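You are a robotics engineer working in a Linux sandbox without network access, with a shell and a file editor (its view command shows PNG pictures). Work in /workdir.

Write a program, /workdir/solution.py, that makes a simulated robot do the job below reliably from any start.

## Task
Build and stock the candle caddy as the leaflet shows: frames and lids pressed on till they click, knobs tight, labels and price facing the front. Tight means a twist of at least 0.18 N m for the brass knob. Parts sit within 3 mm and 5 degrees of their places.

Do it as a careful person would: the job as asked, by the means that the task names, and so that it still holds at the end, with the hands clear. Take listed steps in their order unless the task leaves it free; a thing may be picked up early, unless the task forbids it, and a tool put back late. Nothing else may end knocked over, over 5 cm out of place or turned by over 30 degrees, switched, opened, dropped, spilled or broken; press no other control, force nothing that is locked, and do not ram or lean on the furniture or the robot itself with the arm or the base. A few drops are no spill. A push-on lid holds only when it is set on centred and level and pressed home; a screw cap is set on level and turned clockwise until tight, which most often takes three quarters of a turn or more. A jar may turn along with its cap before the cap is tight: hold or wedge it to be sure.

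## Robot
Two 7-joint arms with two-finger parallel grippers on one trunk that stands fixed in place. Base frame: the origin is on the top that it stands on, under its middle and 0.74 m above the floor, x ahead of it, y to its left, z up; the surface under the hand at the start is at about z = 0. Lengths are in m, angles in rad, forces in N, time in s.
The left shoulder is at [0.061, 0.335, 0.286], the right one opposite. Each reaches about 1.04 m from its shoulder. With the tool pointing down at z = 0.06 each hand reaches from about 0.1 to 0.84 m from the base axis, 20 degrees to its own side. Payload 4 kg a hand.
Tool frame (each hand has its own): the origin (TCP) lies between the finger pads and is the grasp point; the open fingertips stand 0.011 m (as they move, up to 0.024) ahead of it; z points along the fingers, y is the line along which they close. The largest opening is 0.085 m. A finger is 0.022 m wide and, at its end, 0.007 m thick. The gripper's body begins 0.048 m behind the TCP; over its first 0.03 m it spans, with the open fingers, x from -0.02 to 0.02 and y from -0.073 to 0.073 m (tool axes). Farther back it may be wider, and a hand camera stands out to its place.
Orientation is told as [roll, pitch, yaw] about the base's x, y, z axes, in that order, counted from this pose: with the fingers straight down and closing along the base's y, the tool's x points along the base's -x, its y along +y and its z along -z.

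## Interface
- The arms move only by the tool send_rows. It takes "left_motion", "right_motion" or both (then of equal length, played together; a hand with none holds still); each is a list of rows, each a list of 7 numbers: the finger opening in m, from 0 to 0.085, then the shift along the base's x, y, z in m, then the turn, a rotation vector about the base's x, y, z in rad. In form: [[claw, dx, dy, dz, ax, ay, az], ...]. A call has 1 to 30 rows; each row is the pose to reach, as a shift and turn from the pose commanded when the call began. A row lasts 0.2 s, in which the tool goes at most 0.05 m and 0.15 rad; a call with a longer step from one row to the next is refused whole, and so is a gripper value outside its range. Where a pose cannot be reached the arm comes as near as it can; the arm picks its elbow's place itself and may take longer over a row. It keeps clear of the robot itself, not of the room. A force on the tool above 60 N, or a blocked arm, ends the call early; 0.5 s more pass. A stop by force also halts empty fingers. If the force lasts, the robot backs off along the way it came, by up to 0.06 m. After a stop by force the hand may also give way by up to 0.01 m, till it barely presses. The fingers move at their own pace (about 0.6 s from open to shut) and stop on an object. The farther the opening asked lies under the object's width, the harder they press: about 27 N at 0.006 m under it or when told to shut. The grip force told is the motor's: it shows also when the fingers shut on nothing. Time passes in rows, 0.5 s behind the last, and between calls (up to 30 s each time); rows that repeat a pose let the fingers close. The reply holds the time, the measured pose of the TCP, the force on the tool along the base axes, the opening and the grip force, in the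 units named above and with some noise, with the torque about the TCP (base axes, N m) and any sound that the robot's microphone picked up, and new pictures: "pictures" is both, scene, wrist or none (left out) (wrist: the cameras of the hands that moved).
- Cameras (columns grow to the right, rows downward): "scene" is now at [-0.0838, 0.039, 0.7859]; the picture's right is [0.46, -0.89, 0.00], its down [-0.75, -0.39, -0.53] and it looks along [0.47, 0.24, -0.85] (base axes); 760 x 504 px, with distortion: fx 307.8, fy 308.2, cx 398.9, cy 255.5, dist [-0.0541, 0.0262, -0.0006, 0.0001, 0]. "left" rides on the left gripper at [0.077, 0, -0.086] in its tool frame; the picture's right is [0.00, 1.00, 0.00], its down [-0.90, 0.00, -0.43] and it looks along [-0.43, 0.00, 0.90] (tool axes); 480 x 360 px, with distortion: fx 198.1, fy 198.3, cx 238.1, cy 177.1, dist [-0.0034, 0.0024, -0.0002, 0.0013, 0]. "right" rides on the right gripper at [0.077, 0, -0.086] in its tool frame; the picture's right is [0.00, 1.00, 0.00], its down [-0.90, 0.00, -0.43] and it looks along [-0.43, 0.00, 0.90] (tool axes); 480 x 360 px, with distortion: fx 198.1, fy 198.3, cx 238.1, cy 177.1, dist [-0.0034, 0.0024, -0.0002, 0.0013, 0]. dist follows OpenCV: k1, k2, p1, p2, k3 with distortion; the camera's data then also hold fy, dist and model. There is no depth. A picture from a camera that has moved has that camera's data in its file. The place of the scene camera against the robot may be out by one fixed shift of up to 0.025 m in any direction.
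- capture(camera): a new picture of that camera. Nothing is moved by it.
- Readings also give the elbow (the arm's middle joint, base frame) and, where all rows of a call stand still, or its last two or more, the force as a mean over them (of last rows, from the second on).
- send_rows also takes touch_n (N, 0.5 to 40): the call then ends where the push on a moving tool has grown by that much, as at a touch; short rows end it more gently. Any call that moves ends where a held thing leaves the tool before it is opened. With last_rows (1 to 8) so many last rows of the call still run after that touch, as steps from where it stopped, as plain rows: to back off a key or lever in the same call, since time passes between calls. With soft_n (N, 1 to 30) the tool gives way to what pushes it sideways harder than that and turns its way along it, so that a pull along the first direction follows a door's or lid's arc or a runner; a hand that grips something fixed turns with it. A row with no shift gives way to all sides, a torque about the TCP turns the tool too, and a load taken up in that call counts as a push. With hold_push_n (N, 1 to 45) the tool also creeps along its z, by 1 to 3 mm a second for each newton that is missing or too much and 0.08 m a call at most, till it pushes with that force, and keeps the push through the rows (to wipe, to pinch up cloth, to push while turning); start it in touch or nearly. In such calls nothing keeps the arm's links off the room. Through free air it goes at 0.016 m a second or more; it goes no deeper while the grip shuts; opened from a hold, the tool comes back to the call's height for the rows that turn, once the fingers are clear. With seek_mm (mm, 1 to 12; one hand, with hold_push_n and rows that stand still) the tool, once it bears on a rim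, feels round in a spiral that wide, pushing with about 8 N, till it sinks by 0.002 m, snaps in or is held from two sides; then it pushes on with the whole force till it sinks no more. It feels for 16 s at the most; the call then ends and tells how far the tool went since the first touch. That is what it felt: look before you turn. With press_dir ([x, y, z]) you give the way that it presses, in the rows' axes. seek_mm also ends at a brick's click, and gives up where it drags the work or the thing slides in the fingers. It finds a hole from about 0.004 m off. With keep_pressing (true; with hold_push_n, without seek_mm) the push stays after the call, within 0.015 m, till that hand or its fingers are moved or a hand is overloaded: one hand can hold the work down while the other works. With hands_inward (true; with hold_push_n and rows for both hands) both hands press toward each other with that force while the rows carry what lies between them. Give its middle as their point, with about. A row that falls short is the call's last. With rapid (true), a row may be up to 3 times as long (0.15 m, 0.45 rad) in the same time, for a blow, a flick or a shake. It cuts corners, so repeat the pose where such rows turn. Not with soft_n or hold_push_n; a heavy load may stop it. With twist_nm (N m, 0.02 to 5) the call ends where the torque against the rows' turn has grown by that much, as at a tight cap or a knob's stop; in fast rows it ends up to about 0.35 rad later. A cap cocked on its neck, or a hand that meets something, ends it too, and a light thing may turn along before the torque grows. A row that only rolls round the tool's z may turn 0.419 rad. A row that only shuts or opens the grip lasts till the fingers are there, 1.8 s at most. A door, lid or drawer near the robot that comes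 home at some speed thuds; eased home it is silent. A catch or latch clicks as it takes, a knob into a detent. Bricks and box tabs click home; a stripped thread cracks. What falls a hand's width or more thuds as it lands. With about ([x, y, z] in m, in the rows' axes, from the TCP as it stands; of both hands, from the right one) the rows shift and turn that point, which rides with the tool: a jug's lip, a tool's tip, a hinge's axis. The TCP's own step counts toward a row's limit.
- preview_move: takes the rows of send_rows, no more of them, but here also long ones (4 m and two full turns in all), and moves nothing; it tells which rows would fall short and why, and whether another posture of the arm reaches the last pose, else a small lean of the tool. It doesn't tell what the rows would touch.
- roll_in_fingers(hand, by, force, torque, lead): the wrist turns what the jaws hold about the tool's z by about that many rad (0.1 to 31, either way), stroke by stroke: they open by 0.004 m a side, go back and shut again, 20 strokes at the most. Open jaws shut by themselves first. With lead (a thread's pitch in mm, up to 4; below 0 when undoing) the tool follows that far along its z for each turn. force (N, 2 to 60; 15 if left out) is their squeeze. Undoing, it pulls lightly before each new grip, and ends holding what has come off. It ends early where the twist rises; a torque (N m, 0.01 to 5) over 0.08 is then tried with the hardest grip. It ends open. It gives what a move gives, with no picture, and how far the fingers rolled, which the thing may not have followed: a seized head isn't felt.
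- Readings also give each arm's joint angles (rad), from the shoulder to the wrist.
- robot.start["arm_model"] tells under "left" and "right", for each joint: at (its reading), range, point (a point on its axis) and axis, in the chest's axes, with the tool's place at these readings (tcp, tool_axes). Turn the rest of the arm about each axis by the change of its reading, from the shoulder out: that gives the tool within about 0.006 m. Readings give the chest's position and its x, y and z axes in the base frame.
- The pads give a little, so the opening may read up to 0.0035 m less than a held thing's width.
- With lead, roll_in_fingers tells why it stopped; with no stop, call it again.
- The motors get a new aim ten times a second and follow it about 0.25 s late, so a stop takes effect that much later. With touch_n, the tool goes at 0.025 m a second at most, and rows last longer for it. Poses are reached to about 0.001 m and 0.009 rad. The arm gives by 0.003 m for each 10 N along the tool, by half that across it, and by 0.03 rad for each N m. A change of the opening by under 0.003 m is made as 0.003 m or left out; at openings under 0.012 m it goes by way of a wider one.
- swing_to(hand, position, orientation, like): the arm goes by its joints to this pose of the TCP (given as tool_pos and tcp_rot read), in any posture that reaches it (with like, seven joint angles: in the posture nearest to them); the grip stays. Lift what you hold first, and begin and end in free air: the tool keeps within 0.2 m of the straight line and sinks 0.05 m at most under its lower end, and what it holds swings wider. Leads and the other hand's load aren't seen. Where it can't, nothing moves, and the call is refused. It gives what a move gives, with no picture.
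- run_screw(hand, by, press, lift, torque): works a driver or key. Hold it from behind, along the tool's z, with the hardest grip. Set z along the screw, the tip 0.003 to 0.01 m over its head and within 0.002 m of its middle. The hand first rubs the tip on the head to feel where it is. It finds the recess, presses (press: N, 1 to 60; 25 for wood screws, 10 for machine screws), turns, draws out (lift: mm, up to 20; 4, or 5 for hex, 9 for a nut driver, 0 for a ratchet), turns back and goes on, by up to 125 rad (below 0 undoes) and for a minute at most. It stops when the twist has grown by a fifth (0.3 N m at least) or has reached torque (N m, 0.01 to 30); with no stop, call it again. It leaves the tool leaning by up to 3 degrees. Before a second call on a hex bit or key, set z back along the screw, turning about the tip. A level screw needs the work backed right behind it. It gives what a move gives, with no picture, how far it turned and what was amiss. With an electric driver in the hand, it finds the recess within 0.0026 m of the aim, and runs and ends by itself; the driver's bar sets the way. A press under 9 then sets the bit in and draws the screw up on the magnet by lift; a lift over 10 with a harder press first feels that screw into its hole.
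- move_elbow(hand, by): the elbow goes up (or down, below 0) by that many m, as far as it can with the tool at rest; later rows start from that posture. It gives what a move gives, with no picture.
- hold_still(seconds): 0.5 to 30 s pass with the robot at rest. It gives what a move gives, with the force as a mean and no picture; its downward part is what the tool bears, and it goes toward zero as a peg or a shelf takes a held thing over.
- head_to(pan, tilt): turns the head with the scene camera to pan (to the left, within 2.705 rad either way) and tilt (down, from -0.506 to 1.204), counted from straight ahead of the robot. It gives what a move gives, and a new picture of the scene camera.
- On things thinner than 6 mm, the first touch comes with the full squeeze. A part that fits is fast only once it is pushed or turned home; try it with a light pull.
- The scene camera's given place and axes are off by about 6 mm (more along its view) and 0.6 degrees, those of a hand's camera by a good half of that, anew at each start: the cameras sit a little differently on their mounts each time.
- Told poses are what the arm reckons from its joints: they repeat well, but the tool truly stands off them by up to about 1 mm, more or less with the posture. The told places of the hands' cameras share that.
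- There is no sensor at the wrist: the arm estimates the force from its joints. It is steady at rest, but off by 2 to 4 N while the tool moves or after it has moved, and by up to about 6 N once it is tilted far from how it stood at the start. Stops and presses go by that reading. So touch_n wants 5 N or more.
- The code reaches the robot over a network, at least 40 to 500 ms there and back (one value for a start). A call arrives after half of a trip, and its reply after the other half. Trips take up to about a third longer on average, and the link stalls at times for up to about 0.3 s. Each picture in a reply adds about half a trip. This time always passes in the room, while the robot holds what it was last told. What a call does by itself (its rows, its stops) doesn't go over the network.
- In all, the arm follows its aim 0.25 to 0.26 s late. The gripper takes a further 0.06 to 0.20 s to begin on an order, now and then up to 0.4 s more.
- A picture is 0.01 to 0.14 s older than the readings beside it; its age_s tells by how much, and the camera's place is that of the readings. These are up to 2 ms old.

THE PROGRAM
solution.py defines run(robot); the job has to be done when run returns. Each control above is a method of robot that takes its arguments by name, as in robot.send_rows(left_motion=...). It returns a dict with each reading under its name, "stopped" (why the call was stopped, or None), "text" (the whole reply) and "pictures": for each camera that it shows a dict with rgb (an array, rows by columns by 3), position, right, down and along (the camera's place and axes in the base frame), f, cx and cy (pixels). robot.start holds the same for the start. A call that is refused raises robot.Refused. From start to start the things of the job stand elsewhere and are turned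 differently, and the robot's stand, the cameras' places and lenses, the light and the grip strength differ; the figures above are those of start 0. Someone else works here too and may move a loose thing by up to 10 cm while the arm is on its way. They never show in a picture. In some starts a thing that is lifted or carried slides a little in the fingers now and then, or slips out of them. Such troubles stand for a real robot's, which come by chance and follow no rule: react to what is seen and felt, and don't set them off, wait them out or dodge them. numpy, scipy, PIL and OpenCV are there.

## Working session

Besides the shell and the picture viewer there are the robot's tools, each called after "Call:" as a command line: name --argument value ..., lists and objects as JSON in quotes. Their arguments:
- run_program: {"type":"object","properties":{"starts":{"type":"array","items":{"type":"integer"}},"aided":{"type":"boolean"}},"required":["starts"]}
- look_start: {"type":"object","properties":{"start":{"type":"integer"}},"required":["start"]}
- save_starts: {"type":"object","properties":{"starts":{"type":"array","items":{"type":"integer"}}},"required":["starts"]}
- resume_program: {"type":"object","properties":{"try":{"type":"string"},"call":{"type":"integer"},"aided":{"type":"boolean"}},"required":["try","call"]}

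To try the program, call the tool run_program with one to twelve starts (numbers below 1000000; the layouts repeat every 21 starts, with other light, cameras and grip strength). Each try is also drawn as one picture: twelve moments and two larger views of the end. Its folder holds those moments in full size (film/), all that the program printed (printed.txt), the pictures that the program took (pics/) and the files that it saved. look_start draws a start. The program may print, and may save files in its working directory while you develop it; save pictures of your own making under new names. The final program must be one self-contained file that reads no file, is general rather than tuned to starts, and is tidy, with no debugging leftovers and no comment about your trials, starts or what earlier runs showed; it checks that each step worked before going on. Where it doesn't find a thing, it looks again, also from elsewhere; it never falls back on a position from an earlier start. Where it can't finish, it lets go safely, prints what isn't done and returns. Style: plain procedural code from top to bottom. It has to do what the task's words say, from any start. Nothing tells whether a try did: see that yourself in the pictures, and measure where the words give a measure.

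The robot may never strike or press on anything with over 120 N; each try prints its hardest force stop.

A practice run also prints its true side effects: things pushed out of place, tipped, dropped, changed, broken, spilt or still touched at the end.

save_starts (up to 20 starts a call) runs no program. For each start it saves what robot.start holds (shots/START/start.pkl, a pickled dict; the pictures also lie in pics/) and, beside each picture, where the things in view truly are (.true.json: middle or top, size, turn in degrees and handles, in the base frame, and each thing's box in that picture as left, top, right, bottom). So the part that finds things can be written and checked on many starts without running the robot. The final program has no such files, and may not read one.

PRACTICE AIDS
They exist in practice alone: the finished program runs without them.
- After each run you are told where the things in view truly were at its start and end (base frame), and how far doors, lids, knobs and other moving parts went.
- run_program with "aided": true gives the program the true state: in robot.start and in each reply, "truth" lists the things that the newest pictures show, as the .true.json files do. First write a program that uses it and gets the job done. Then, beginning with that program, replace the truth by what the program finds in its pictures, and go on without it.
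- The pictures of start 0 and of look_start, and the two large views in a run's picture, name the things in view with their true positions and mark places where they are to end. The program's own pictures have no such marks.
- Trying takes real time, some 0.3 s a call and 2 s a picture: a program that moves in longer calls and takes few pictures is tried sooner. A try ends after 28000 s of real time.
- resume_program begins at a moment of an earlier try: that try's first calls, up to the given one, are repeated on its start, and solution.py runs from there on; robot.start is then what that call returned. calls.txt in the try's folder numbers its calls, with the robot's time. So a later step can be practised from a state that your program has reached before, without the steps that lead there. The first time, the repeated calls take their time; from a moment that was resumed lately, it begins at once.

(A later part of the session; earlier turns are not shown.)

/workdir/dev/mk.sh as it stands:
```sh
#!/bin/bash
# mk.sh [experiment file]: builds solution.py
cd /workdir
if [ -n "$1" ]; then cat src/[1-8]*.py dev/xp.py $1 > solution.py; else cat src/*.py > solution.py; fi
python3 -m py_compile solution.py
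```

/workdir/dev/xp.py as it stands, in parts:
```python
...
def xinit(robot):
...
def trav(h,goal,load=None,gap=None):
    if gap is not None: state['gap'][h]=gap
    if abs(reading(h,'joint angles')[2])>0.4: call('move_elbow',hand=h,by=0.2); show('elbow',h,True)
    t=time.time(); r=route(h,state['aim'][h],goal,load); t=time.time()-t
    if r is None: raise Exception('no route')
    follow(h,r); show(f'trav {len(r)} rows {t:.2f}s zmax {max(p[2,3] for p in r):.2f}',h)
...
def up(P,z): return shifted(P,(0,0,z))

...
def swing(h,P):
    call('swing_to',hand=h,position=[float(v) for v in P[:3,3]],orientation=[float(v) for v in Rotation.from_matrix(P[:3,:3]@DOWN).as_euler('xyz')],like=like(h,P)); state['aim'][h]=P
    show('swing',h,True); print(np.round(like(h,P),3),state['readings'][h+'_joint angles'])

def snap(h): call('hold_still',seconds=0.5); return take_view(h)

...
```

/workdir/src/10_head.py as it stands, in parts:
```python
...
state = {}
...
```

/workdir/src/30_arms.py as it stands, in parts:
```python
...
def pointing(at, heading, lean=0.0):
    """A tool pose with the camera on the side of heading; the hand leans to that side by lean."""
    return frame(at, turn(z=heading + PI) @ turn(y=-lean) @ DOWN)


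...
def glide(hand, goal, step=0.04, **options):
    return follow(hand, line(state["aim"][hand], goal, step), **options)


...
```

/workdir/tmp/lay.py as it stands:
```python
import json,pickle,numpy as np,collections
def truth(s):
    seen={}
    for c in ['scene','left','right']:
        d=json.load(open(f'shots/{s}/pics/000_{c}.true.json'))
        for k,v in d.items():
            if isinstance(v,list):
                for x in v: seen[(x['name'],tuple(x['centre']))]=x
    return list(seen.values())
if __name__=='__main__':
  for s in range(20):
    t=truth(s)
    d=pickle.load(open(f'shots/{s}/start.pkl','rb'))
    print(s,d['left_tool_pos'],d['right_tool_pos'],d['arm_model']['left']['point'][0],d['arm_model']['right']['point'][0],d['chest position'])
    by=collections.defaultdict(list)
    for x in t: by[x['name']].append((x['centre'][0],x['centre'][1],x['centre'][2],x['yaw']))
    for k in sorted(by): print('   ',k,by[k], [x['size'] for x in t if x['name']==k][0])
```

View /workdir/tmp/a.png

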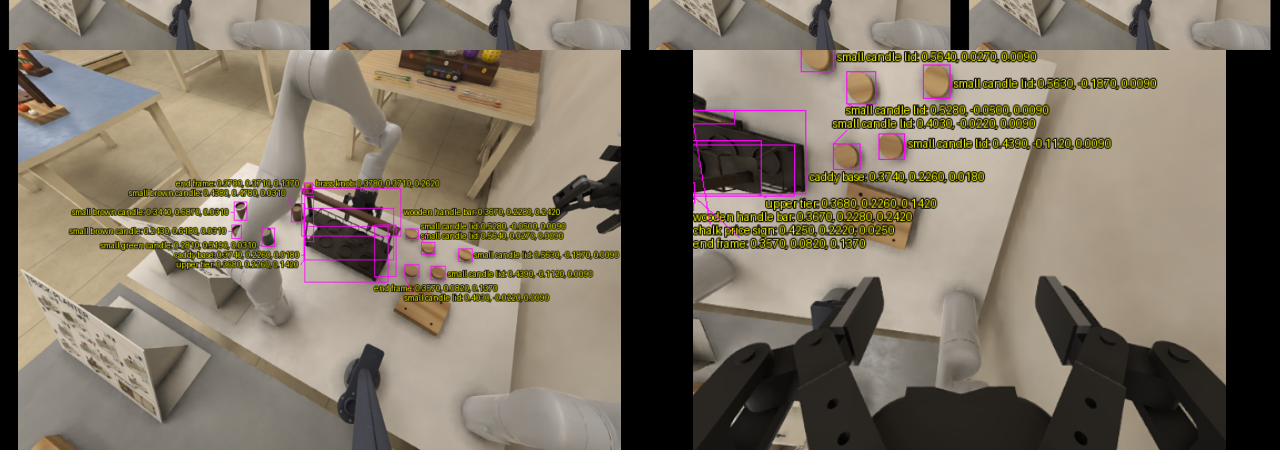

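```bash
cd /workdir; python3 tmp/lay.py | cut -c1-260 | head -60; python3 - <<'EOF'
import cv2,numpy as np,glob
ims=[]
for s in range(1,13):
    im=cv2.imread(glob.glob(f'shots/{s}/pics/*scene.png')[0]); im=cv2.resize(im,None,fx=0.5,fy=0.5,interpolation=cv2.INTER_AREA); cv2.putText(im,str(s),(3,14),0,0.5,(0,255,255)); ims.append(im)
H=max(i.shape[0] for i in ims);W=max(i.shape[1] for i in ims)
ims=[cv2.copyMakeBorder(i,0,H-i.shape[0],0,W-i.shape[1],0) for i in ims]
cv2.imwrite('tmp/a.png',np.vstack([np.hstack(ims[i:i+4]) for i in range(0,12,4)]))
EOF
```

```text
0 [0.4344, 0.4516, 0.258] [0.3729, 0.0499, 0.3005] [0.06, 0.33, -0.1283] [0.06, -0.33, -0.1283] [-0.0, -0.0, 0.2858]
    brass knob [(0.571, 0.471, 0.012, 115.0), (0.544, 0.552, 0.012, 101.0)] [0.026, 0.026, 0.024]
    caddy base [(0.374, 0.226, 0.018, 86.0)] [0.304, 0.114, 0.036]
    chalk price sign [(0.553, 0.686, 0.023, 111.0)] [0.06, 0.004, 0.034]
    end frame [(0.278, -0.141, 0.131, 82.0), (0.29, -0.052, 0.131, 82.0)] [0.012, 0.096, 0.25]
    small brown candle [(0.438, 0.478, 0.031, 98.0), (0.344, 0.687, 0.031, 103.0), (0.243, 0.618, 0.031, 174.0)] [0.047, 0.047, 0.062]
    small candle lid [(0.564, 0.027, 0.009, 107.0), (0.528, -0.05, 0.009, 111.0), (0.563, -0.187, 0.009, 86.0)] [0.049, 0.049, 0.017]
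    small green candle [(0.421, 0.565, 0.031, 43.0), (0.281, 0.519, 0.031, 104.0)] [0.047, 0.047, 0.062]
    upper tier [(0.513, 0.259, 0.014, 91.0)] [0.316, 0.06, 0.027]
    wooden handle bar [(0.18, 0.222, 0.008, -94.0)] [0.326, 0.022, 0.016]
1 [0.3747, 0.4905, 0.3289] [0.3723, 0.0522, 0.3076] [0.06, 0.33, -0.1283] [0.06, -0.33, -0.1283] [0.0, 0.0001, 0.2858]
    brass knob [(0.466, 0.438, 0.012, 106.0), (0.542, 0.539, 0.012, 88.0)] [0.026, 0.026, 0.024]
    caddy base [(0.306, 0.222, 0.018, -107.0)] [0.304, 0.114, 0.036]
    chalk price sign [(0.496, 0.702, 0.023, 67.0)] [0.06, 0.004, 0.034]
    end frame [(0.268, -0.124, 0.131, 78.0), (0.286, -0.036, 0.131, 78.0)] [0.012, 0.096, 0.25]
    small brown candle [(0.388, 0.476, 0.031, 98.0), (0.293, 0.683, 0.031, 28.0), (0.287, 0.604, 0.031, 55.0)] [0.047, 0.047, 0.062]
    small candle lid [(0.508, 0.001, 0.009, 86.0), (0.523, -0.076, 0.009, -48.0), (0.484, -0.155, 0.009, 96.0)] [0.049, 0.049, 0.017]
    small green candle [(0.392, 0.562, 0.031, 48.0), (0.219, 0.52, 0.031, 104.0)] [0.047, 0.047, 0.062]
    upper tier [(0.479, 0.245, 0.014, 79.0)] [0.316, 0.06, 0.027]
    wooden handle bar [(0.12, 0.095, 0.008, -101.0)] [0.326, 0.022, 0.016]
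2 [0.3806, 0.4834, 0.3119] [0.3742, 0.0365, 0.3264] [0.06, 0.33, -0.1283] [0.06, -0.33, -0.1283] [-0.0001, -0.0001, 0.2859]
    brass knob [(0.578, 0.512, 0.012, 88.0), (0.588, 0.567, 0.012, 116.0)] [0.026, 0.026, 0.024]
    caddy base [(0.37, 0.21, 0.018, 89.0)] [0.304, 0.114, 0.036]
    chalk price sign [(0.543, 0.654, 0.023, 130.0)] [0.06, 0.004, 0.034]
    end frame [(0.234, -0.144, 0.131, 98.0), (0.221, -0.055, 0.131, 98.0)] [0.012, 0.096, 0.25]
    small brown candle [(0.453, 0.446, 0.031, 102.0), (0.431, 0.647, 0.031, -88.0), (0.348, 0.608, 0.031, 89.0)] [0.047, 0.047, 0.062]
    small candle lid [(0.535, 0.045, 0.009, 59.0), (0.562, -0.068, 0.009, 74.0), (0.467, -0.22, 0.009, 57.0)] [0.049, 0.049, 0.017]
    small green candle [(0.441, 0.56, 0.031, 41.0), (0.35, 0.534, 0.031, 163.0)] [0.047, 0.047, 0.062]
    upper tier [(0.569, 0.286, 0.014, 85.0)] [0.316, 0.06, 0.027]
    wooden handle bar [(0.232, 0.249, 0.008, 100.0)] [0.326, 0.022, 0.016]
3 [0.4224, 0.5904, 0.2524] [0.376, 0.0102, 0.3108] [0.06, 0.33, -0.1283] [0.06, -0.33, -0.1283] [-0.0001, 0.0001, 0.2858]
    brass knob [(0.567, 0.521, 0.012, 87.0), (0.543, 0.463, 0.012, 86.0)] [0.026, 0.026, 0.024]
    caddy base [(0.39, 0.274, 0.018, 90.0)] [0.304, 0.114, 0.036]
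    chalk price sign [(0.459, 0.672, 0.023, 126.0)] [0.06, 0.004, 0.034]
    end frame [(0.257, -0.073, 0.131, 124.0), (0.206, 0.001, 0.131, 124.0)] [0.012, 0.096, 0.25]
    small brown candle [(0.432, 0.488, 0.031, -16.0), (0.368, 0.7, 0.031, 99.0), (0.329, 0.617, 0.031, 148.0)] [0.047, 0.047, 0.062]
    small candle lid [(0.528, 0.015, 0.009, 76.0), (0.551, -0.068, 0.009, 93.0), (0.525, -0.167, 0.009, -58.0)] [0.049, 0.049, 0.017]
    small green candle [(0.418, 0.569, 0.031, 30.0), (0.305, 0.525, 0.031, 80.0)] [0.047, 0.047, 0.062]
    upper tier [(0.568, 0.233, 0.014, 93.0)] [0.316, 0.06, 0.027]
    wooden handle bar [(0.266, 0.256, 0.008, -101.0)] [0.326, 0.022, 0.016]
4 [0.3771, 0.5464, 0.3514] [0.3759, 0.0046, 0.2668] [0.06, 0.33, -0.1283] [0.06, -0.33, -0.1283] [0.0, 0.0, 0.2857]
    brass knob [(0.531, 0.51, 0.012, 87.0), (0.48, 0.522, 0.012, 82.0)] [0.026, 0.026, 0.024]
    caddy base [(0.357, 0.212, 0.018, 113.0)] [0.304, 0.114, 0.036]
    chalk price sign [(0.478, 0.681, 0.023, 74.0)] [0.06, 0.004, 0.034]
    end frame [(0.241, -0.113, 0.131, 87.0), (0.246, -0.023, 0.131, 87.0)] [0.012, 0.096, 0.25]
    small brown candle [(0.404, 0.475, 0.031, 31.0), (0.385, 0.681, 0.031, 93.0), (0.262, 0.636, 0.031, 150.0)] [0.047, 0.047, 0.062]
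    small candle lid [(0.526, 0.064, 0.009, 91.0), (0.48, -0.008, 0.009, 105.0), (0.481, -0.197, 0.009, 104.0)] [0.049, 0.049, 0.017]
    small green candle [(0.379, 0.578, 0.031, -70.0), (0.227, 0.533, 0.031, 74.0)] [0.047, 0.047, 0.062]
    upper tier [(0.525, 0.303, 0.014, 92.0)] [0.316, 0.06, 0.027]
    wooden handle bar [(0.199, 0.242, 0.008, 86.0)] [0.326, 0.022, 0.016]
5 [0.4535, 0.6004, 0.2814] [0.376, 0.0101, 0.3285] [0.06, 0.33, -0.1283] [0.06, -0.33, -0.1283] [-0.0001, -0.0, 0.2858]
    brass knob [(0.574, 0.48, 0.012, 71.0), (0.58, 0.563, 0.012, 98.0)] [0.026, 0.026, 0.024]
    caddy base [(0.389, 0.217, 0.018, 100.0)] [0.304, 0.114, 0.036]
    chalk price sign [(0.563, 0.663, 0.023, 64.0)] [0.06, 0.004, 0.034]
    end frame [(0.25, -0.143, 0.131, 78.0), (0.268, -0.055, 0.131, 78.0)] [0.012, 0.096, 0.25]
    small brown candle [(0.446, 0.468, 0.031, 122.0), (0.458, 0.66, 0.031, 179.0), (0.303, 0.567, 0.031, -72.0)] [0.047, 0.047, 0.062]
    small candle lid [(0.532, 0.029, 0.009, 85.0), (0.572, -0.061, 0.009, -93.0), (0.445, -0.191, 0.009, 85.0)] [0.049, 0.049, 0.017]
    small green candle [(0.424, 0.551, 0.031, 35.0), (0.323, 0.476, 0.031, 147.0)] [0.047, 0.047, 0.062]
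    upper tier [(0.543, 0.264, 0.014, 89.0)] [0.316, 0.06, 0.027]
    wooden handle bar [(0.212, 0.377, 0.008, 81.0)] [0.326, 0.022, 0.016]Exception ignored on flushing sys.stdout:
BrokenPipeError: [Errno 32] Broken pipe
```

View /workdir/tmp/a.png

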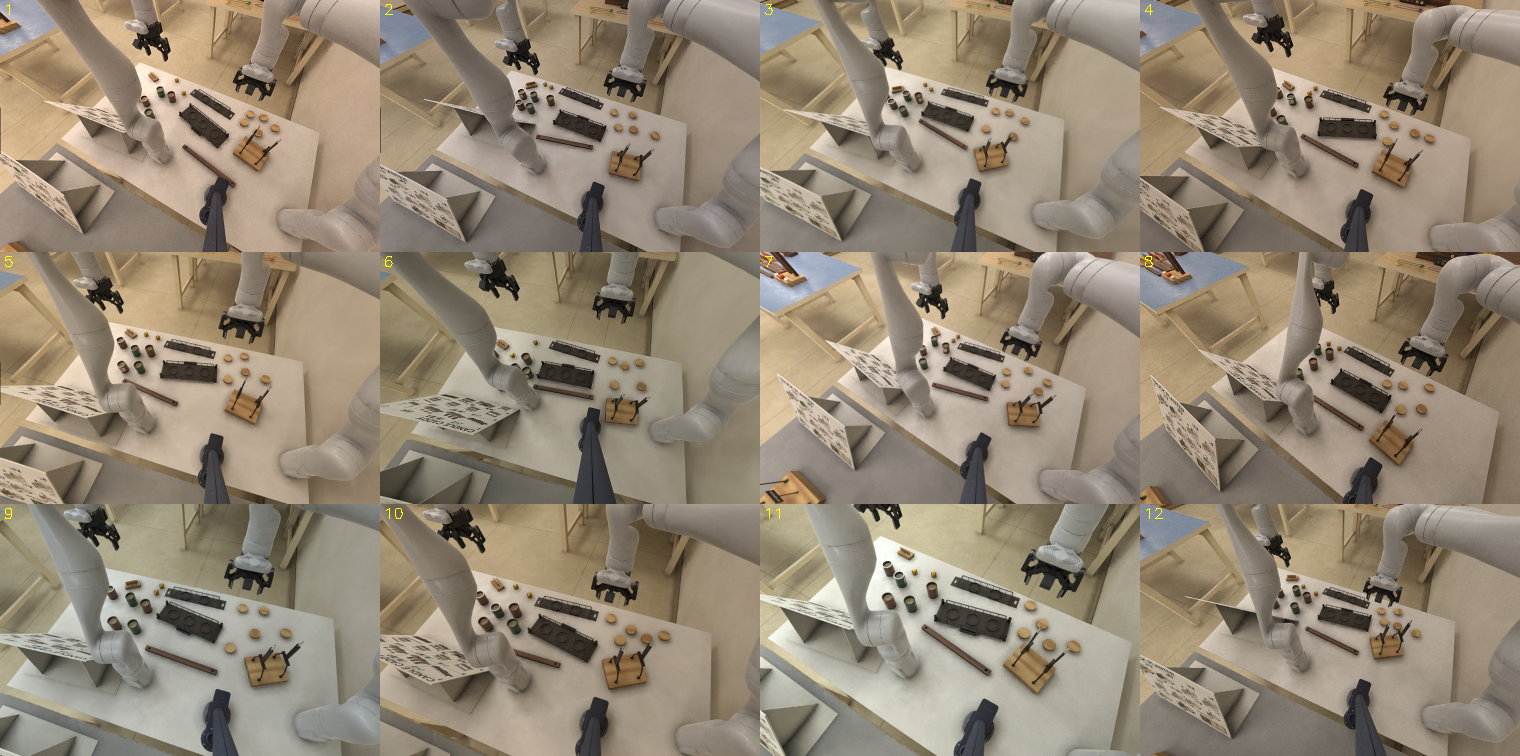

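```bash
cd /workdir && cat > dev/ex7.py <<'EOF'
def run(robot):
    X=xinit(robot); state['things']=[]; state['mount']['left']=np.eye(4)
    h='right'
    glide(h,up(state['aim'][h],0.42-state['aim'][h][2,3]))
    swing(h,pointing((0.42,-0.33,0.66),0,-0.6))
    h='left'
    for b in(1.1,0.5,-0.1,-0.7,-1.25):
        P=pointing((0.06+0.42*np.cos(b),0.33+0.42*np.sin(b),0.40),b,-0.12)
        if b==1.1:
            glide(h,up(state['aim'][h],0.40-state['aim'][h][2,3])); swing(h,P)
        else: trav(h,P)
        snap(h)
    # the leaflet
    swing(h,pointing((0.40,0.55,0.40),0,0.0))
    trav(h,pointing((0.30,0.6,0.27),0.0,0.55)); snap(h)
EOF
dev/mk.sh dev/ex7.py
```

```text
(no output)
```

Call:
run_program --starts '[0,1,2,3,4,5,6,7,8,9]'

```text
start 0: the program crashed; ended at 39 s after 21 calls; force stops 0; side effects: none; picture: runs/018_start0/film.png
truly, at the start (base frame, m): caddy base middle [0.374, 0.226, 0.018], turned 86.0 degrees; upper tier middle [0.513, 0.259, 0.014], turned 91.0 degrees; wooden handle bar middle [0.18, 0.222, 0.008], turned -94.0 degrees; small brown candle middle [0.438, 0.478, 0.031], turned 98.0 degrees; small green candle middle [0.421, 0.565, 0.031], turned 43.0 degrees; small brown candle middle [0.344, 0.687, 0.031], turned 103.0 degrees; small green candle middle [0.281, 0.519, 0.031], turned 104.0 degrees; small brown candle middle [0.243, 0.618, 0.031], turned 174.0 degrees; chalk price sign middle [0.553, 0.686, 0.023], turned 111.0 degrees; end frame middle [0.278, -0.141, 0.131], turned 82.0 degrees; brass knob middle [0.571, 0.471, 0.012], turned 115.0 degrees; end frame middle [0.29, -0.052, 0.131], turned 82.0 degrees; brass knob middle [0.544, 0.552, 0.012], turned 101.0 degrees; small candle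 lid middle [0.564, 0.027, 0.009], turned 107.0 degrees; small candle lid middle [0.528, -0.05, 0.009], turned 111.0 degrees; small candle lid middle [0.563, -0.187, 0.009], turned 86.0 degrees
truly, at the end (base frame, m): caddy base middle [0.374, 0.226, 0.018], turned 86.0 degrees; upper tier middle [0.513, 0.259, 0.014], turned 91.0 degrees; wooden handle bar middle [0.18, 0.222, 0.008], turned -94.0 degrees; small brown candle middle [0.438, 0.478, 0.031], turned 98.0 degrees; small green candle middle [0.421, 0.565, 0.031], turned 43.0 degrees; small brown candle middle [0.344, 0.687, 0.031], turned 103.0 degrees; small green candle middle [0.281, 0.519, 0.031], turned 104.0 degrees; small brown candle middle [0.243, 0.618, 0.031], turned 174.0 degrees; chalk price sign middle [0.553, 0.686, 0.023], turned 111.0 degrees; end frame middle [0.278, -0.141, 0.131], turned 82.0 degrees; brass knob middle [0.571, 0.471, 0.012], turned 115.0 degrees; end frame middle [0.29, -0.052, 0.131], turned 82.0 degrees; brass knob middle [0.544, 0.552, 0.012], turned 101.0 degrees; small candle lid middle [0.564, 0.027, 0.009], turned 107.0 degrees; small candle lid middle [0.528, -0.05, 0.009], turned 111.0 degrees; small candle lid middle [0.563, -0.187, 0.009], turned 86.0 degrees
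swing: t 8.4 p [ 0.4198 -0.3301  0.6598] off [-0.2 -0.1 -0.2] [-0.  5.  2.] F [0.2, -0.5, -0.3] M [0.03, 0.0, 0.22] gap 0.0852 0.0 q3 0.044 stop None
   TEXT []
[ 0.    -0.11   0.     0.938  0.     1.714  0.   ] [0.051, -0.11, 0.044, 0.939, 0.007, 1.717, -0.002]
swing: t 18.3 p [0.2502 0.7043 0.4006] off [-0.3 -0.   0.6] [-0. -2.  4.] F [-0.4, 0.4, -1.2] M [0.02, -0.03, 0.07] gap 0.0852 0.1 q3 0.058 stop None
   TEXT []
[-1.1    0.165  0.     1.382 -0.     1.475  0.   ] [-1.058, 0.161, 0.058, 1.389, -0.012, 1.471, 0.01]
trav 7 rows 0.00s zmax 0.40: t 22.1 p [0.4283 0.5322 0.3997] off [-0.3  0.8 -0.3] [ 0.  1. -0.] F [-0.9, 0.6, -0.5] M [0.0, -0.15, 0.03] gap 0.0852 0.1 q3 -0.195 stop None
trav 7 rows 0.00s zmax 0.40: t 25.4 p [0.4772 0.2886 0.4006] off [-0.7  0.5  0.6] [-2. -2.  0.] F [-1.0, 0.1, -0.7] M [0.01, -0.08, 0.08] gap 0.0852 0.1 q3 -0.497 stop None
elbow: t 27.4 p [0.4772 0.2887 0.4005] off [-0.7  0.6  0.5] [-2. -2.  2.] F [-0.9, 0.0, -0.6] M [0.02, -0.04, 0.06] gap 0.0852 0.1 q3 -0.497 stop None
   TEXT ['left hand out of reach, approached as far as the arm can: row 1']
trav 7 rows 0.00s zmax 0.40: t 30.1 p [0.3816 0.06   0.4003] off [0.4 0.6 0.3] [-3. -4.  2.] F [-0.7, 0.0, -0.3] M [0.04, -0.08, 0.02] gap 0.0852 0.0 q3 -0.785 stop None
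elbow: t 32.1 p [0.3816 0.0601 0.4002] off [0.4 0.7 0.2] [-3. -3.  1.] F [-0.4, 0.2, -0.2] M [0.02, -0.04, 0.02] gap 0.0852 0.1 q3 -0.785 stop None
   TEXT ['left hand out of reach, approached as far as the arm can: row 1']
trav 6 rows 0.00s zmax 0.40: t 33.9 p [ 0.192  -0.068   0.3998] off [-0.4  0.6 -0.2] [-1. -3. -1.] F [-1.0, 0.2, -0.1] M [0.03, -0.22, 0.13] gap 0.0852 0.0 q3 -0.96 stop None
swing: t 39.3 p [0.4005 0.5496 0.4001] off [ 0.5 -0.4  0.1] [ 2.  5. -0.] F [-0.2, -0.2, -0.3] M [0.09, 0.04, 0.06] gap 0.0852 0.1 q3 -0.042 stop None
   TEXT []
[-0.574  0.219  0.     1.307  0.     1.616  0.574] [-0.604, 0.222, -0.042, 1.307, 0.012, 1.616, 0.564]
Traceback (most recent call last):
  File "solution.py", line 641, in run
    trav(h,pointing((0.30,0.6,0.27),0.0,0.55)); snap(h)
    ~~~~^^^^^^^^^^^^^^^^^^^^^^^^^^^^^^^^^^^^^^
  File "solution.py", line 597, in trav
    if r is None: raise Exception('no route')
                  ^^^^^^^^^^^^^^^^^^^^^^^^^^^
Exception: no route

start 1: the program crashed; ended at 44 s after 21 calls; force stops 0; side effects: none; picture: runs/018_start1/film.png
truly, at the start (base frame, m): caddy base middle [0.306, 0.222, 0.018], turned -107.0 degrees; upper tier middle [0.479, 0.245, 0.014], turned 79.0 degrees; wooden handle bar middle [0.12, 0.095, 0.008], turned -101.0 degrees; small brown candle middle [0.388, 0.476, 0.031], turned 98.0 degrees; small green candle middle [0.392, 0.562, 0.031], turned 48.0 degrees; small brown candle middle [0.293, 0.683, 0.031], turned 28.0 degrees; small green candle middle [0.219, 0.52, 0.031], turned 104.0 degrees; small brown candle middle [0.287, 0.604, 0.031], turned 55.0 degrees; chalk price sign middle [0.496, 0.702, 0.023], turned 67.0 degrees; end frame middle [0.268, -0.124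, 0.131], turned 78.0 degrees; brass knob middle [0.466, 0.438, 0.012], turned 106.0 degrees; end frame middle [0.286, -0.036, 0.131], turned 78.0 degrees; brass knob middle [0.542, 0.539, 0.012], turned 88.0 degrees; small candle lid middle [0.508, 0.001, 0.009], turned 86.0 degrees; small candle lid middle [0.523, -0.076, 0.009], turned -48.0 degrees; small candle lid middle [0.484, -0.155, 0.009], turned 96.0 degrees
truly, at the end (base frame, m): caddy base middle [0.306, 0.222, 0.018], turned -107.0 degrees; upper tier middle [0.479, 0.245, 0.014], turned 79.0 degrees; wooden handle bar middle [0.12, 0.095, 0.008], turned -101.0 degrees; small brown candle middle [0.388, 0.476, 0.031], turned 98.0 degrees; small green candle middle [0.392, 0.562, 0.031], turned 48.0 degrees; small brown candle middle [0.293, 0.683, 0.031], turned 28.0 degrees; small green candle middle [0.219, 0.52, 0.031], turned 104.0 degrees; small brown candle middle [0.287, 0.604, 0.031], turned 55.0 degrees; chalk price sign middle [0.496, 0.702, 0.023], turned 67.0 degrees; end frame middle [0.268, -0.124, 0.131], turned 78.0 degrees; brass knob middle [0.466, 0.438, 0.012], turned 106.0 degrees; end frame middle [0.286, -0.036, 0.131], turned 78.0 degrees; brass knob middle [0.542, 0.539, 0.012], turned 88.0 degrees; small candle lid middle [0.508, 0.001, 0.009], turned 86.0 degrees; small candle lid middle [0.523, -0.076, 0.009], turned -48.0 degrees; small candle lid middle [0.484, -0.155, 0.009], turned 96.0 degrees
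swing: t 8.6 p [ 0.4199 -0.3299  0.6599] off [-0.1  0.1 -0.1] [2. 0. 3.] F [-0.1, 2.2, -1.3] M [-0.26, -0.16, -0.21] gap 0.0852 0.0 q3 0.047 stop None
   TEXT []
[ 0.    -0.11   0.     0.938  0.     1.714  0.   ] [0.049, -0.115, 0.047, 0.948, 0.002, 1.707, 0.002]
swing: t 18.1 p [0.2506 0.7047 0.3999] off [ 0.1  0.4 -0.1] [-1. -5.  4.] F [-1.5, -0.7, 0.9] M [0.29, -0.08, -0.04] gap 0.0852 0.1 q3 0.101 stop None
   TEXT []
[-1.1    0.165  0.     1.382 -0.     1.475  0.   ] [-1.025, 0.162, 0.101, 1.389, -0.024, 1.47, 0.021]
trav 7 rows 0.00s zmax 0.40: t 21.9 p [0.4288 0.5311 0.3998] off [ 0.2 -0.3 -0.2] [ 0. -1. -0.] F [-2.4, -0.4, 0.3] M [0.04, -0.29, -0.09] gap 0.0852 0.0 q3 -0.229 stop None
trav 7 rows 0.00s zmax 0.40: t 26.2 p [0.478  0.2883 0.3997] off [ 0.1  0.2 -0.3] [ 2. -0.  5.] F [-0.2, 0.3, -1.4] M [0.04, 0.13, 0.11] gap 0.0852 0.0 q3 -0.469 stop None
elbow: t 28.6 p [0.478  0.2883 0.3998] off [ 0.1  0.2 -0.2] [ 2. -0.  5.] F [-0.2, 0.3, -1.4] M [0.04, 0.14, 0.11] gap 0.0852 0.0 q3 -0.469 stop None
   TEXT ['left hand out of reach, approached as far as the arm can: row 1']
trav 7 rows 0.00s zmax 0.40: t 31.4 p [0.3807 0.059  0.4003] off [-0.5 -0.4  0.3] [ 2. -1.  3.] F [-1.8, -0.3, -0.6] M [0.04, -0.11, 0.2] gap 0.0852 0.1 q3 -0.754 stop None
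elbow: t 35.4 p [0.3811 0.0593 0.3998] off [-0.1 -0.1 -0.2] [ 2. -1.  3.] F [-1.7, 0.2, -1.3] M [0.14, -0.2, 0.02] gap 0.0852 0.0 q3 0.038 stop None
   TEXT ['left hand out of reach, approached as far as the arm can: row 1']
trav 6 rows 0.00s zmax 0.40: t 37.4 p [ 0.1922 -0.0682  0.3999] off [-0.2  0.4 -0.1] [ 3. -1. -4.] F [-1.7, -1.0, -1.4] M [0.2, 0.06, 0.2] gap 0.0852 0.1 q3 -0.241 stop None
swing: t 44.0 p [0.4001 0.5502 0.3998] off [ 0.1  0.2 -0.2] [ 2. -4. -4.] F [0.4, 0.2, 1.4] M [0.04, 0.05, 0.1] gap 0.0852 0.1 q3 0.059 stop None
   TEXT []
[-0.574  0.219  0.     1.307  0.     1.616  0.574] [-0.534, 0.215, 0.059, 1.318, -0.014, 1.607, 0.595]
Traceback (most recent call last):
  File "solution.py", line 641, in run
    trav(h,pointing((0.30,0.6,0.27),0.0,0.55)); snap(h)
    ~~~~^^^^^^^^^^^^^^^^^^^^^^^^^^^^^^^^^^^^^^
  File "solution.py", line 597, in trav
    if r is None: raise Exception('no route')
                  ^^^^^^^^^^^^^^^^^^^^^^^^^^^
Exception: no route

start 2: the program crashed; ended at 37 s after 21 calls; force stops 0; side effects: none; picture: runs/018_start2/film.png
truly, at the start (base frame, m): caddy base middle [0.37, 0.21, 0.018], turned 89.0 degrees; upper tier middle [0.569, 0.286, 0.014], turned 85.0 degrees; wooden handle bar middle [0.232, 0.249, 0.008], turned 100.0 degrees; small brown candle middle [0.453, 0.446, 0.031], turned 102.0 degrees; small green candle middle [0.441, 0.56, 0.031], turned 41.0 degrees; small brown candle middle [0.431, 0.647, 0.031], turned -88.0 degrees; small green candle middle [0.35, 0.534, 0.031], turned 163.0 degrees; small brown candle middle [0.348, 0.608, 0.031], turned 89.0 degrees; chalk price sign middle [0.543, 0.654, 0.023], turned 130.0 degrees; end frame middle [0.234, -0.144, 0.131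], turned 98.0 degrees; brass knob middle [0.578, 0.512, 0.012], turned 88.0 degrees; end frame middle [0.221, -0.055, 0.131], turned 98.0 degrees; brass knob middle [0.588, 0.567, 0.012], turned 116.0 degrees; small candle lid middle [0.535, 0.045, 0.009], turned 59.0 degrees; small candle lid middle [0.562, -0.068, 0.009], turned 74.0 degrees; small candle lid middle [0.467, -0.22, 0.009], turned 57.0 degrees
truly, at the end (base frame, m): caddy base middle [0.37, 0.21, 0.018], turned 89.0 degrees; upper tier middle [0.569, 0.286, 0.014], turned 85.0 degrees; wooden handle bar middle [0.232, 0.249, 0.008], turned 100.0 degrees; small brown candle middle [0.453, 0.446, 0.031], turned 102.0 degrees; small green candle middle [0.441, 0.56, 0.031], turned 41.0 degrees; small brown candle middle [0.431, 0.647, 0.031], turned -88.0 degrees; small green candle middle [0.35, 0.534, 0.031], turned 163.0 degrees; small brown candle middle [0.348, 0.608, 0.031], turned 89.0 degrees; chalk price sign middle [0.543, 0.654, 0.023], turned 130.0 degrees; end frame middle [0.234, -0.144, 0.131], turned 98.0 degrees; brass knob middle [0.578, 0.512, 0.012], turned 88.0 degrees; end frame middle [0.221, -0.055, 0.131], turned 98.0 degrees; brass knob middle [0.588, 0.567, 0.012], turned 116.0 degrees; small candle lid middle [0.535, 0.045, 0.009], turned 59.0 degrees; small candle lid middle [0.562, -0.068, 0.009], turned 74.0 degrees; small candle lid middle [0.467, -0.22, 0.009], turned 57.0 degrees
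swing: t 8.5 p [ 0.4195 -0.3302  0.6598] off [-0.5 -0.2 -0.2] [-3. -2. -6.] F [0.7, 1.1, -0.9] M [-0.3, 0.08, -0.2] gap 0.0851 0.0 q3 0.037 stop None
   TEXT []
[ 0.    -0.11   0.     0.938  0.     1.714  0.   ] [0.051, -0.117, 0.037, 0.951, 0.016, 1.705, -0.01]
swing: t 17.9 p [0.2504 0.7039 0.3999] off [-0.1 -0.4 -0.1] [-2. -1.  1.] F [1.7, 0.2, -0.6] M [-0.09, 0.16, 0.08] gap 0.0851 0.0 q3 0.075 stop None
   TEXT []
[-1.1    0.165  0.     1.382 -0.     1.475  0.   ] [-1.044, 0.162, 0.075, 1.389, -0.016, 1.471, 0.016]
trav 7 rows 0.01s zmax 0.40: t 21.0 p [0.428  0.5305 0.4001] off [-0.6 -0.9  0.1] [6. 4. 1.] F [-0.2, 0.1, 0.2] M [-0.05, -0.18, 0.05] gap 0.0851 0.0 q3 -0.253 stop None
trav 7 rows 0.00s zmax 0.40: t 24.1 p [0.4773 0.2876 0.3998] off [-0.6 -0.5 -0.2] [ 2.  1. -1.] F [0.9, 0.8, -1.0] M [-0.03, 0.01, -0.05] gap 0.0851 0.1 q3 -0.49 stop None
elbow: t 26.1 p [0.4774 0.2881 0.3999] off [-0.5  0.  -0.1] [-4.  0. -2.] F [0.8, 1.0, 0.2] M [-0.06, 0.01, -0.07] gap 0.0851 0.1 q3 -0.49 stop None
   TEXT ['left hand out of reach, approached as far as the arm can: row 1']
trav 7 rows 0.00s zmax 0.40: t 28.1 p [0.3802 0.059  0.3999] off [-1.  -0.4 -0.1] [ 6. -4.  1.] F [0.4, 0.3, 0.0] M [0.0, 0.09, 0.05] gap 0.0851 0.1 q3 -0.768 stop None
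elbow: t 30.1 p [0.3813 0.0598 0.4001] off [0.1 0.4 0.1] [ 2. -2.  2.] F [0.2, -0.1, 0.1] M [0.06, 0.07, 0.05] gap 0.0851 0.0 q3 -0.768 stop None
   TEXT ['left hand out of reach, approached as far as the arm can: row 1']
trav 6 rows 0.00s zmax 0.40: t 32.0 p [ 0.1925 -0.0681  0.4   ] off [0.1 0.5 0. ] [ 1.  0. -4.] F [1.2, -0.7, 0.1] M [0.11, 0.15, 0.04] gap 0.0851 0.1 q3 -0.946 stop None
swing: t 36.7 p [0.3993 0.5508 0.4001] off [-0.7  0.8  0.1] [2. 0. 1.] F [-0.5, -0.1, 0.0] M [0.15, -0.17, -0.04] gap 0.0851 0.0 q3 -0.014 stop None
   TEXT []
[-0.574  0.219  0.     1.307  0.     1.616  0.574] [-0.59, 0.216, -0.014, 1.312, 0.003, 1.611, 0.576]
Traceback (most recent call last):
  File "solution.py", line 641, in run
    trav(h,pointing((0.30,0.6,0.27),0.0,0.55)); snap(h)
    ~~~~^^^^^^^^^^^^^^^^^^^^^^^^^^^^^^^^^^^^^^
  File "solution.py", line 597, in trav
    if r is None: raise Exception('no route')
                  ^^^^^^^^^^^^^^^^^^^^^^^^^^^
Exception: no route

start 3: the program crashed; ended at 45 s after 21 calls; force stops 0; side effects: none; picture: runs/018_start3/film.png
truly, at the start (base frame, m): caddy base middle [0.39, 0.274, 0.018], turned 90.0 degrees; upper tier middle [0.568, 0.233, 0.014], turned 93.0 degrees; wooden handle bar middle [0.266, 0.256, 0.008], turned -101.0 degrees; small brown candle middle [0.432, 0.488, 0.031], turned -16.0 degrees; small green candle middle [0.418, 0.569, 0.031], turned 30.0 degrees; small brown candle middle [0.368, 0.7, 0.031], turned 99.0 degrees; small green candle middle [0.305, 0.525, 0.031], turned 80.0 degrees; small brown candle middle [0.329, 0.617, 0.031], turned 148.0 degrees; chalk price sign middle [0.459, 0.672, 0.023], turned 126.0 degrees; end frame middle [0.257, -0.073, 0.131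], turned 124.0 degrees; brass knob middle [0.567, 0.521, 0.012], turned 87.0 degrees; end frame middle [0.206, 0.001, 0.131], turned 124.0 degrees; brass knob middle [0.543, 0.463, 0.012], turned 86.0 degrees; small candle lid middle [0.528, 0.015, 0.009], turned 76.0 degrees; small candle lid middle [0.551, -0.068, 0.009], turned 93.0 degrees; small candle lid middle [0.525, -0.167, 0.009], turned -58.0 degrees
truly, at the end (base frame, m): caddy base middle [0.39, 0.274, 0.018], turned 90.0 degrees; upper tier middle [0.568, 0.233, 0.014], turned 93.0 degrees; wooden handle bar middle [0.266, 0.256, 0.008], turned -101.0 degrees; small brown candle middle [0.432, 0.488, 0.031], turned -16.0 degrees; small green candle middle [0.418, 0.569, 0.031], turned 30.0 degrees; small brown candle middle [0.368, 0.7, 0.031], turned 99.0 degrees; small green candle middle [0.305, 0.525, 0.031], turned 80.0 degrees; small brown candle middle [0.329, 0.617, 0.031], turned 148.0 degrees; chalk price sign middle [0.459, 0.672, 0.023], turned 126.0 degrees; end frame middle [0.257, -0.073, 0.131], turned 124.0 degrees; brass knob middle [0.567, 0.521, 0.012], turned 87.0 degrees; end frame middle [0.206, 0.001, 0.131], turned 124.0 degrees; brass knob middle [0.543, 0.463, 0.012], turned 86.0 degrees; small candle lid middle [0.528, 0.015, 0.009], turned 76.0 degrees; small candle lid middle [0.551, -0.068, 0.009], turned 93.0 degrees; small candle lid middle [0.525, -0.167, 0.009], turned -58.0 degrees
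swing: t 9.1 p [ 0.4204 -0.3302  0.6597] off [ 0.4 -0.2 -0.3] [-4.  3.  3.] F [-2.3, -2.7, -0.7] M [0.24, -0.36, 0.07] gap 0.0852 0.1 q3 0.035 stop None
   TEXT []
[ 0.    -0.11   0.     0.938  0.     1.714  0.   ] [0.044, -0.11, 0.035, 0.942, 0.012, 1.712, 0.0]
swing: t 18.8 p [0.2506 0.7041 0.4001] off [ 0.1 -0.2  0.1] [3. 1. 2.] F [-0.4, 0.2, -0.9] M [-0.22, 0.1, 0.06] gap 0.0852 0.2 q3 0.047 stop None
   TEXT []
[-1.1    0.165  0.     1.382 -0.     1.475  0.   ] [-1.063, 0.161, 0.047, 1.391, -0.007, 1.468, 0.007]
trav 7 rows 0.00s zmax 0.40: t 23.2 p [0.4287 0.5307 0.4   ] off [ 0.1 -0.7  0. ] [ 3.  5. -4.] F [0.4, -0.4, -1.2] M [-0.2, 0.34, 0.09] gap 0.0852 0.0 q3 -0.208 stop None
trav 7 rows 0.00s zmax 0.40: t 27.6 p [0.4779 0.2881 0.3999] off [-0.   0.  -0.1] [ 3.  1. -4.] F [0.0, 0.5, -1.3] M [-0.27, 0.1, -0.01] gap 0.0852 0.1 q3 -0.508 stop None
elbow: t 30.7 p [0.4779 0.288  0.3999] off [-0.  -0.1 -0.1] [ 0.  1. -3.] F [0.2, 1.1, -1.1] M [-0.33, 0.12, -0.03] gap 0.0852 0.1 q3 -0.508 stop None
   TEXT ['left hand out of reach, approached as far as the arm can: row 1']
trav 7 rows 0.01s zmax 0.40: t 33.0 p [0.3806 0.059  0.4002] off [-0.6 -0.4  0.2] [ 6. -4. -1.] F [0.5, 0.4, -0.8] M [-0.2, 0.14, 0.17] gap 0.0852 0.1 q3 -0.733 stop None
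elbow: t 36.3 p [0.3809 0.0595 0.4003] off [-0.3  0.1  0.3] [ 2. -3.  1.] F [0.8, 0.5, -0.7] M [-0.2, 0.18, 0.18] gap 0.0852 0.2 q3 -0.733 stop None
   TEXT ['left hand out of reach, approached as far as the arm can: row 1']
trav 6 rows 0.00s zmax 0.40: t 38.5 p [ 0.1918 -0.0681  0.4001] off [-0.6  0.5  0.1] [ 0. -7.  1.] F [-0.4, 0.5, -0.9] M [-0.39, 0.1, 0.26] gap 0.0852 0.0 q3 -0.956 stop None
swing: t 44.5 p [0.3992 0.5506 0.3998] off [-0.8  0.6 -0.2] [ 3. -2.  0.] F [0.7, 0.4, -0.7] M [-0.34, 0.27, 0.16] gap 0.0852 0.1 q3 -0.016 stop None
   TEXT []
[-0.574  0.219  0.     1.307  0.     1.616  0.574] [-0.59, 0.215, -0.016, 1.316, 0.005, 1.607, 0.574]
Traceback (most recent call last):
  File "solution.py", line 641, in run
    trav(h,pointing((0.30,0.6,0.27),0.0,0.55)); snap(h)
    ~~~~^^^^^^^^^^^^^^^^^^^^^^^^^^^^^^^^^^^^^^
  File "solution.py", line 597, in trav
    if r is None: raise Exception('no route')
                  ^^^^^^^^^^^^^^^^^^^^^^^^^^^
Exception: no route

start 4: the program crashed; ended at 41 s after 21 calls; force stops 0; side effects: none; picture: runs/018_start4/film.png
truly, at the start (base frame, m): caddy base middle [0.357, 0.212, 0.018], turned 113.0 degrees; upper tier middle [0.525, 0.303, 0.014], turned 92.0 degrees; wooden handle bar middle [0.199, 0.242, 0.008], turned 86.0 degrees; small brown candle middle [0.404, 0.475, 0.031], turned 31.0 degrees; small green candle middle [0.379, 0.578, 0.031], turned -70.0 degrees; small brown candle middle [0.385, 0.681, 0.031], turned 93.0 degrees; small green candle middle [0.227, 0.533, 0.031], turned 74.0 degrees; small brown candle middle [0.262, 0.636, 0.031], turned 150.0 degrees; chalk price sign middle [0.478, 0.681, 0.023], turned 74.0 degrees; end frame middle [0.241, -0.113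, 0.131], turned 87.0 degrees; brass knob middle [0.531, 0.51, 0.012], turned 87.0 degrees; end frame middle [0.246, -0.023, 0.131], turned 87.0 degrees; brass knob middle [0.48, 0.522, 0.012], turned 82.0 degrees; small candle lid middle [0.526, 0.064, 0.009], turned 91.0 degrees; small candle lid middle [0.48, -0.008, 0.009], turned 105.0 degrees; small candle lid middle [0.481, -0.197, 0.009], turned 104.0 degrees
truly, at the end (base frame, m): caddy base middle [0.357, 0.212, 0.018], turned 113.0 degrees; upper tier middle [0.525, 0.303, 0.014], turned 92.0 degrees; wooden handle bar middle [0.199, 0.242, 0.008], turned 86.0 degrees; small brown candle middle [0.404, 0.475, 0.031], turned 31.0 degrees; small green candle middle [0.379, 0.578, 0.031], turned -70.0 degrees; small brown candle middle [0.385, 0.681, 0.031], turned 93.0 degrees; small green candle middle [0.227, 0.533, 0.031], turned 74.0 degrees; small brown candle middle [0.262, 0.636, 0.031], turned 150.0 degrees; chalk price sign middle [0.478, 0.681, 0.023], turned 74.0 degrees; end frame middle [0.241, -0.113, 0.131], turned 87.0 degrees; brass knob middle [0.531, 0.51, 0.012], turned 87.0 degrees; end frame middle [0.246, -0.023, 0.131], turned 87.0 degrees; brass knob middle [0.48, 0.522, 0.012], turned 82.0 degrees; small candle lid middle [0.526, 0.064, 0.009], turned 91.0 degrees; small candle lid middle [0.48, -0.008, 0.009], turned 105.0 degrees; small candle lid middle [0.481, -0.197, 0.009], turned 104.0 degrees
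swing: t 9.0 p [ 0.42   -0.3296  0.6603] off [0.  0.4 0.3] [-0.  1.  4.] F [0.4, 1.1, -0.5] M [0.05, 0.05, -0.11] gap 0.0853 0.0 q3 0.023 stop None
   TEXT []
[ 0.    -0.11   0.     0.938  0.     1.714  0.   ] [0.021, -0.113, 0.023, 0.944, 0.0, 1.71, 0.003]
swing: t 18.1 p [0.2504 0.7047 0.4002] off [-0.1  0.4  0.2] [-1.  0.  3.] F [-0.2, -1.3, -1.6] M [0.22, -0.01, -0.02] gap 0.0853 0.2 q3 0.086 stop None
   TEXT []
[-1.1    0.165  0.     1.382 -0.     1.475  0.   ] [-1.035, 0.162, 0.086, 1.388, -0.016, 1.473, 0.016]
trav 7 rows 0.01s zmax 0.40: t 22.0 p [0.4284 0.5313 0.3998] off [-0.2 -0.1 -0.2] [1. 4. 3.] F [-1.3, -0.6, -0.9] M [-0.19, -0.16, -0.06] gap 0.0853 0.0 q3 -0.239 stop None
trav 7 rows 0.01s zmax 0.40: t 25.8 p [0.4779 0.2878 0.4004] off [-0.  -0.3  0.4] [ 4.  2. -2.] F [-0.3, 0.8, -1.8] M [-0.29, -0.01, -0.15] gap 0.0853 0.0 q3 -0.478 stop None
elbow: t 28.4 p [0.4777 0.2882 0.3999] off [-0.2  0.1 -0.1] [ 2.  2. -1.] F [0.1, 0.6, -1.5] M [-0.14, 0.0, -0.11] gap 0.0853 0.0 q3 -0.478 stop None
   TEXT ['left hand out of reach, approached as far as the arm can: row 1']
trav 7 rows 0.00s zmax 0.40: t 30.7 p [0.3807 0.0597 0.4005] off [-0.5  0.3  0.5] [2. 2. 0.] F [-1.1, 0.9, -1.9] M [-0.24, -0.09, -0.14] gap 0.0853 0.1 q3 -0.752 stop None
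elbow: t 33.3 p [0.381  0.06   0.4005] off [-0.2  0.6  0.5] [0. 4. 1.] F [-0.9, 1.2, -1.8] M [-0.26, -0.07, -0.16] gap 0.0853 0.0 q3 -0.752 stop None
   TEXT ['left hand out of reach, approached as far as the arm can: row 1']
trav 6 rows 0.00s zmax 0.40: t 35.2 p [ 0.192  -0.0688  0.3996] off [-0.4 -0.2 -0.4] [ 3. -4.  1.] F [-1.1, 0.2, -0.2] M [0.06, -0.04, -0.11] gap 0.0853 0.1 q3 -0.969 stop None
swing: t 40.5 p [0.3997 0.5509 0.4008] off [-0.3  0.9  0.8] [-3.  0. -4.] F [0.0, -0.1, -1.7] M [-0.04, 0.0, -0.01] gap 0.0853 0.0 q3 -0.021 stop None
   TEXT []
[-0.574  0.219  0.     1.307  0.     1.616  0.574] [-0.599, 0.22, -0.021, 1.307, 0.002, 1.616, 0.581]
Traceback (most recent call last):
  File "solution.py", line 641, in run
    trav(h,pointing((0.30,0.6,0.27),0.0,0.55)); snap(h)
    ~~~~^^^^^^^^^^^^^^^^^^^^^^^^^^^^^^^^^^^^^^
  File "solution.py", line 597, in trav
    if r is None: raise Exception('no route')
                  ^^^^^^^^^^^^^^^^^^^^^^^^^^^
Exception: no route

start 5: the program crashed; ended at 50 s after 21 calls; force stops 0; side effects: none; picture: runs/018_start5/film.png
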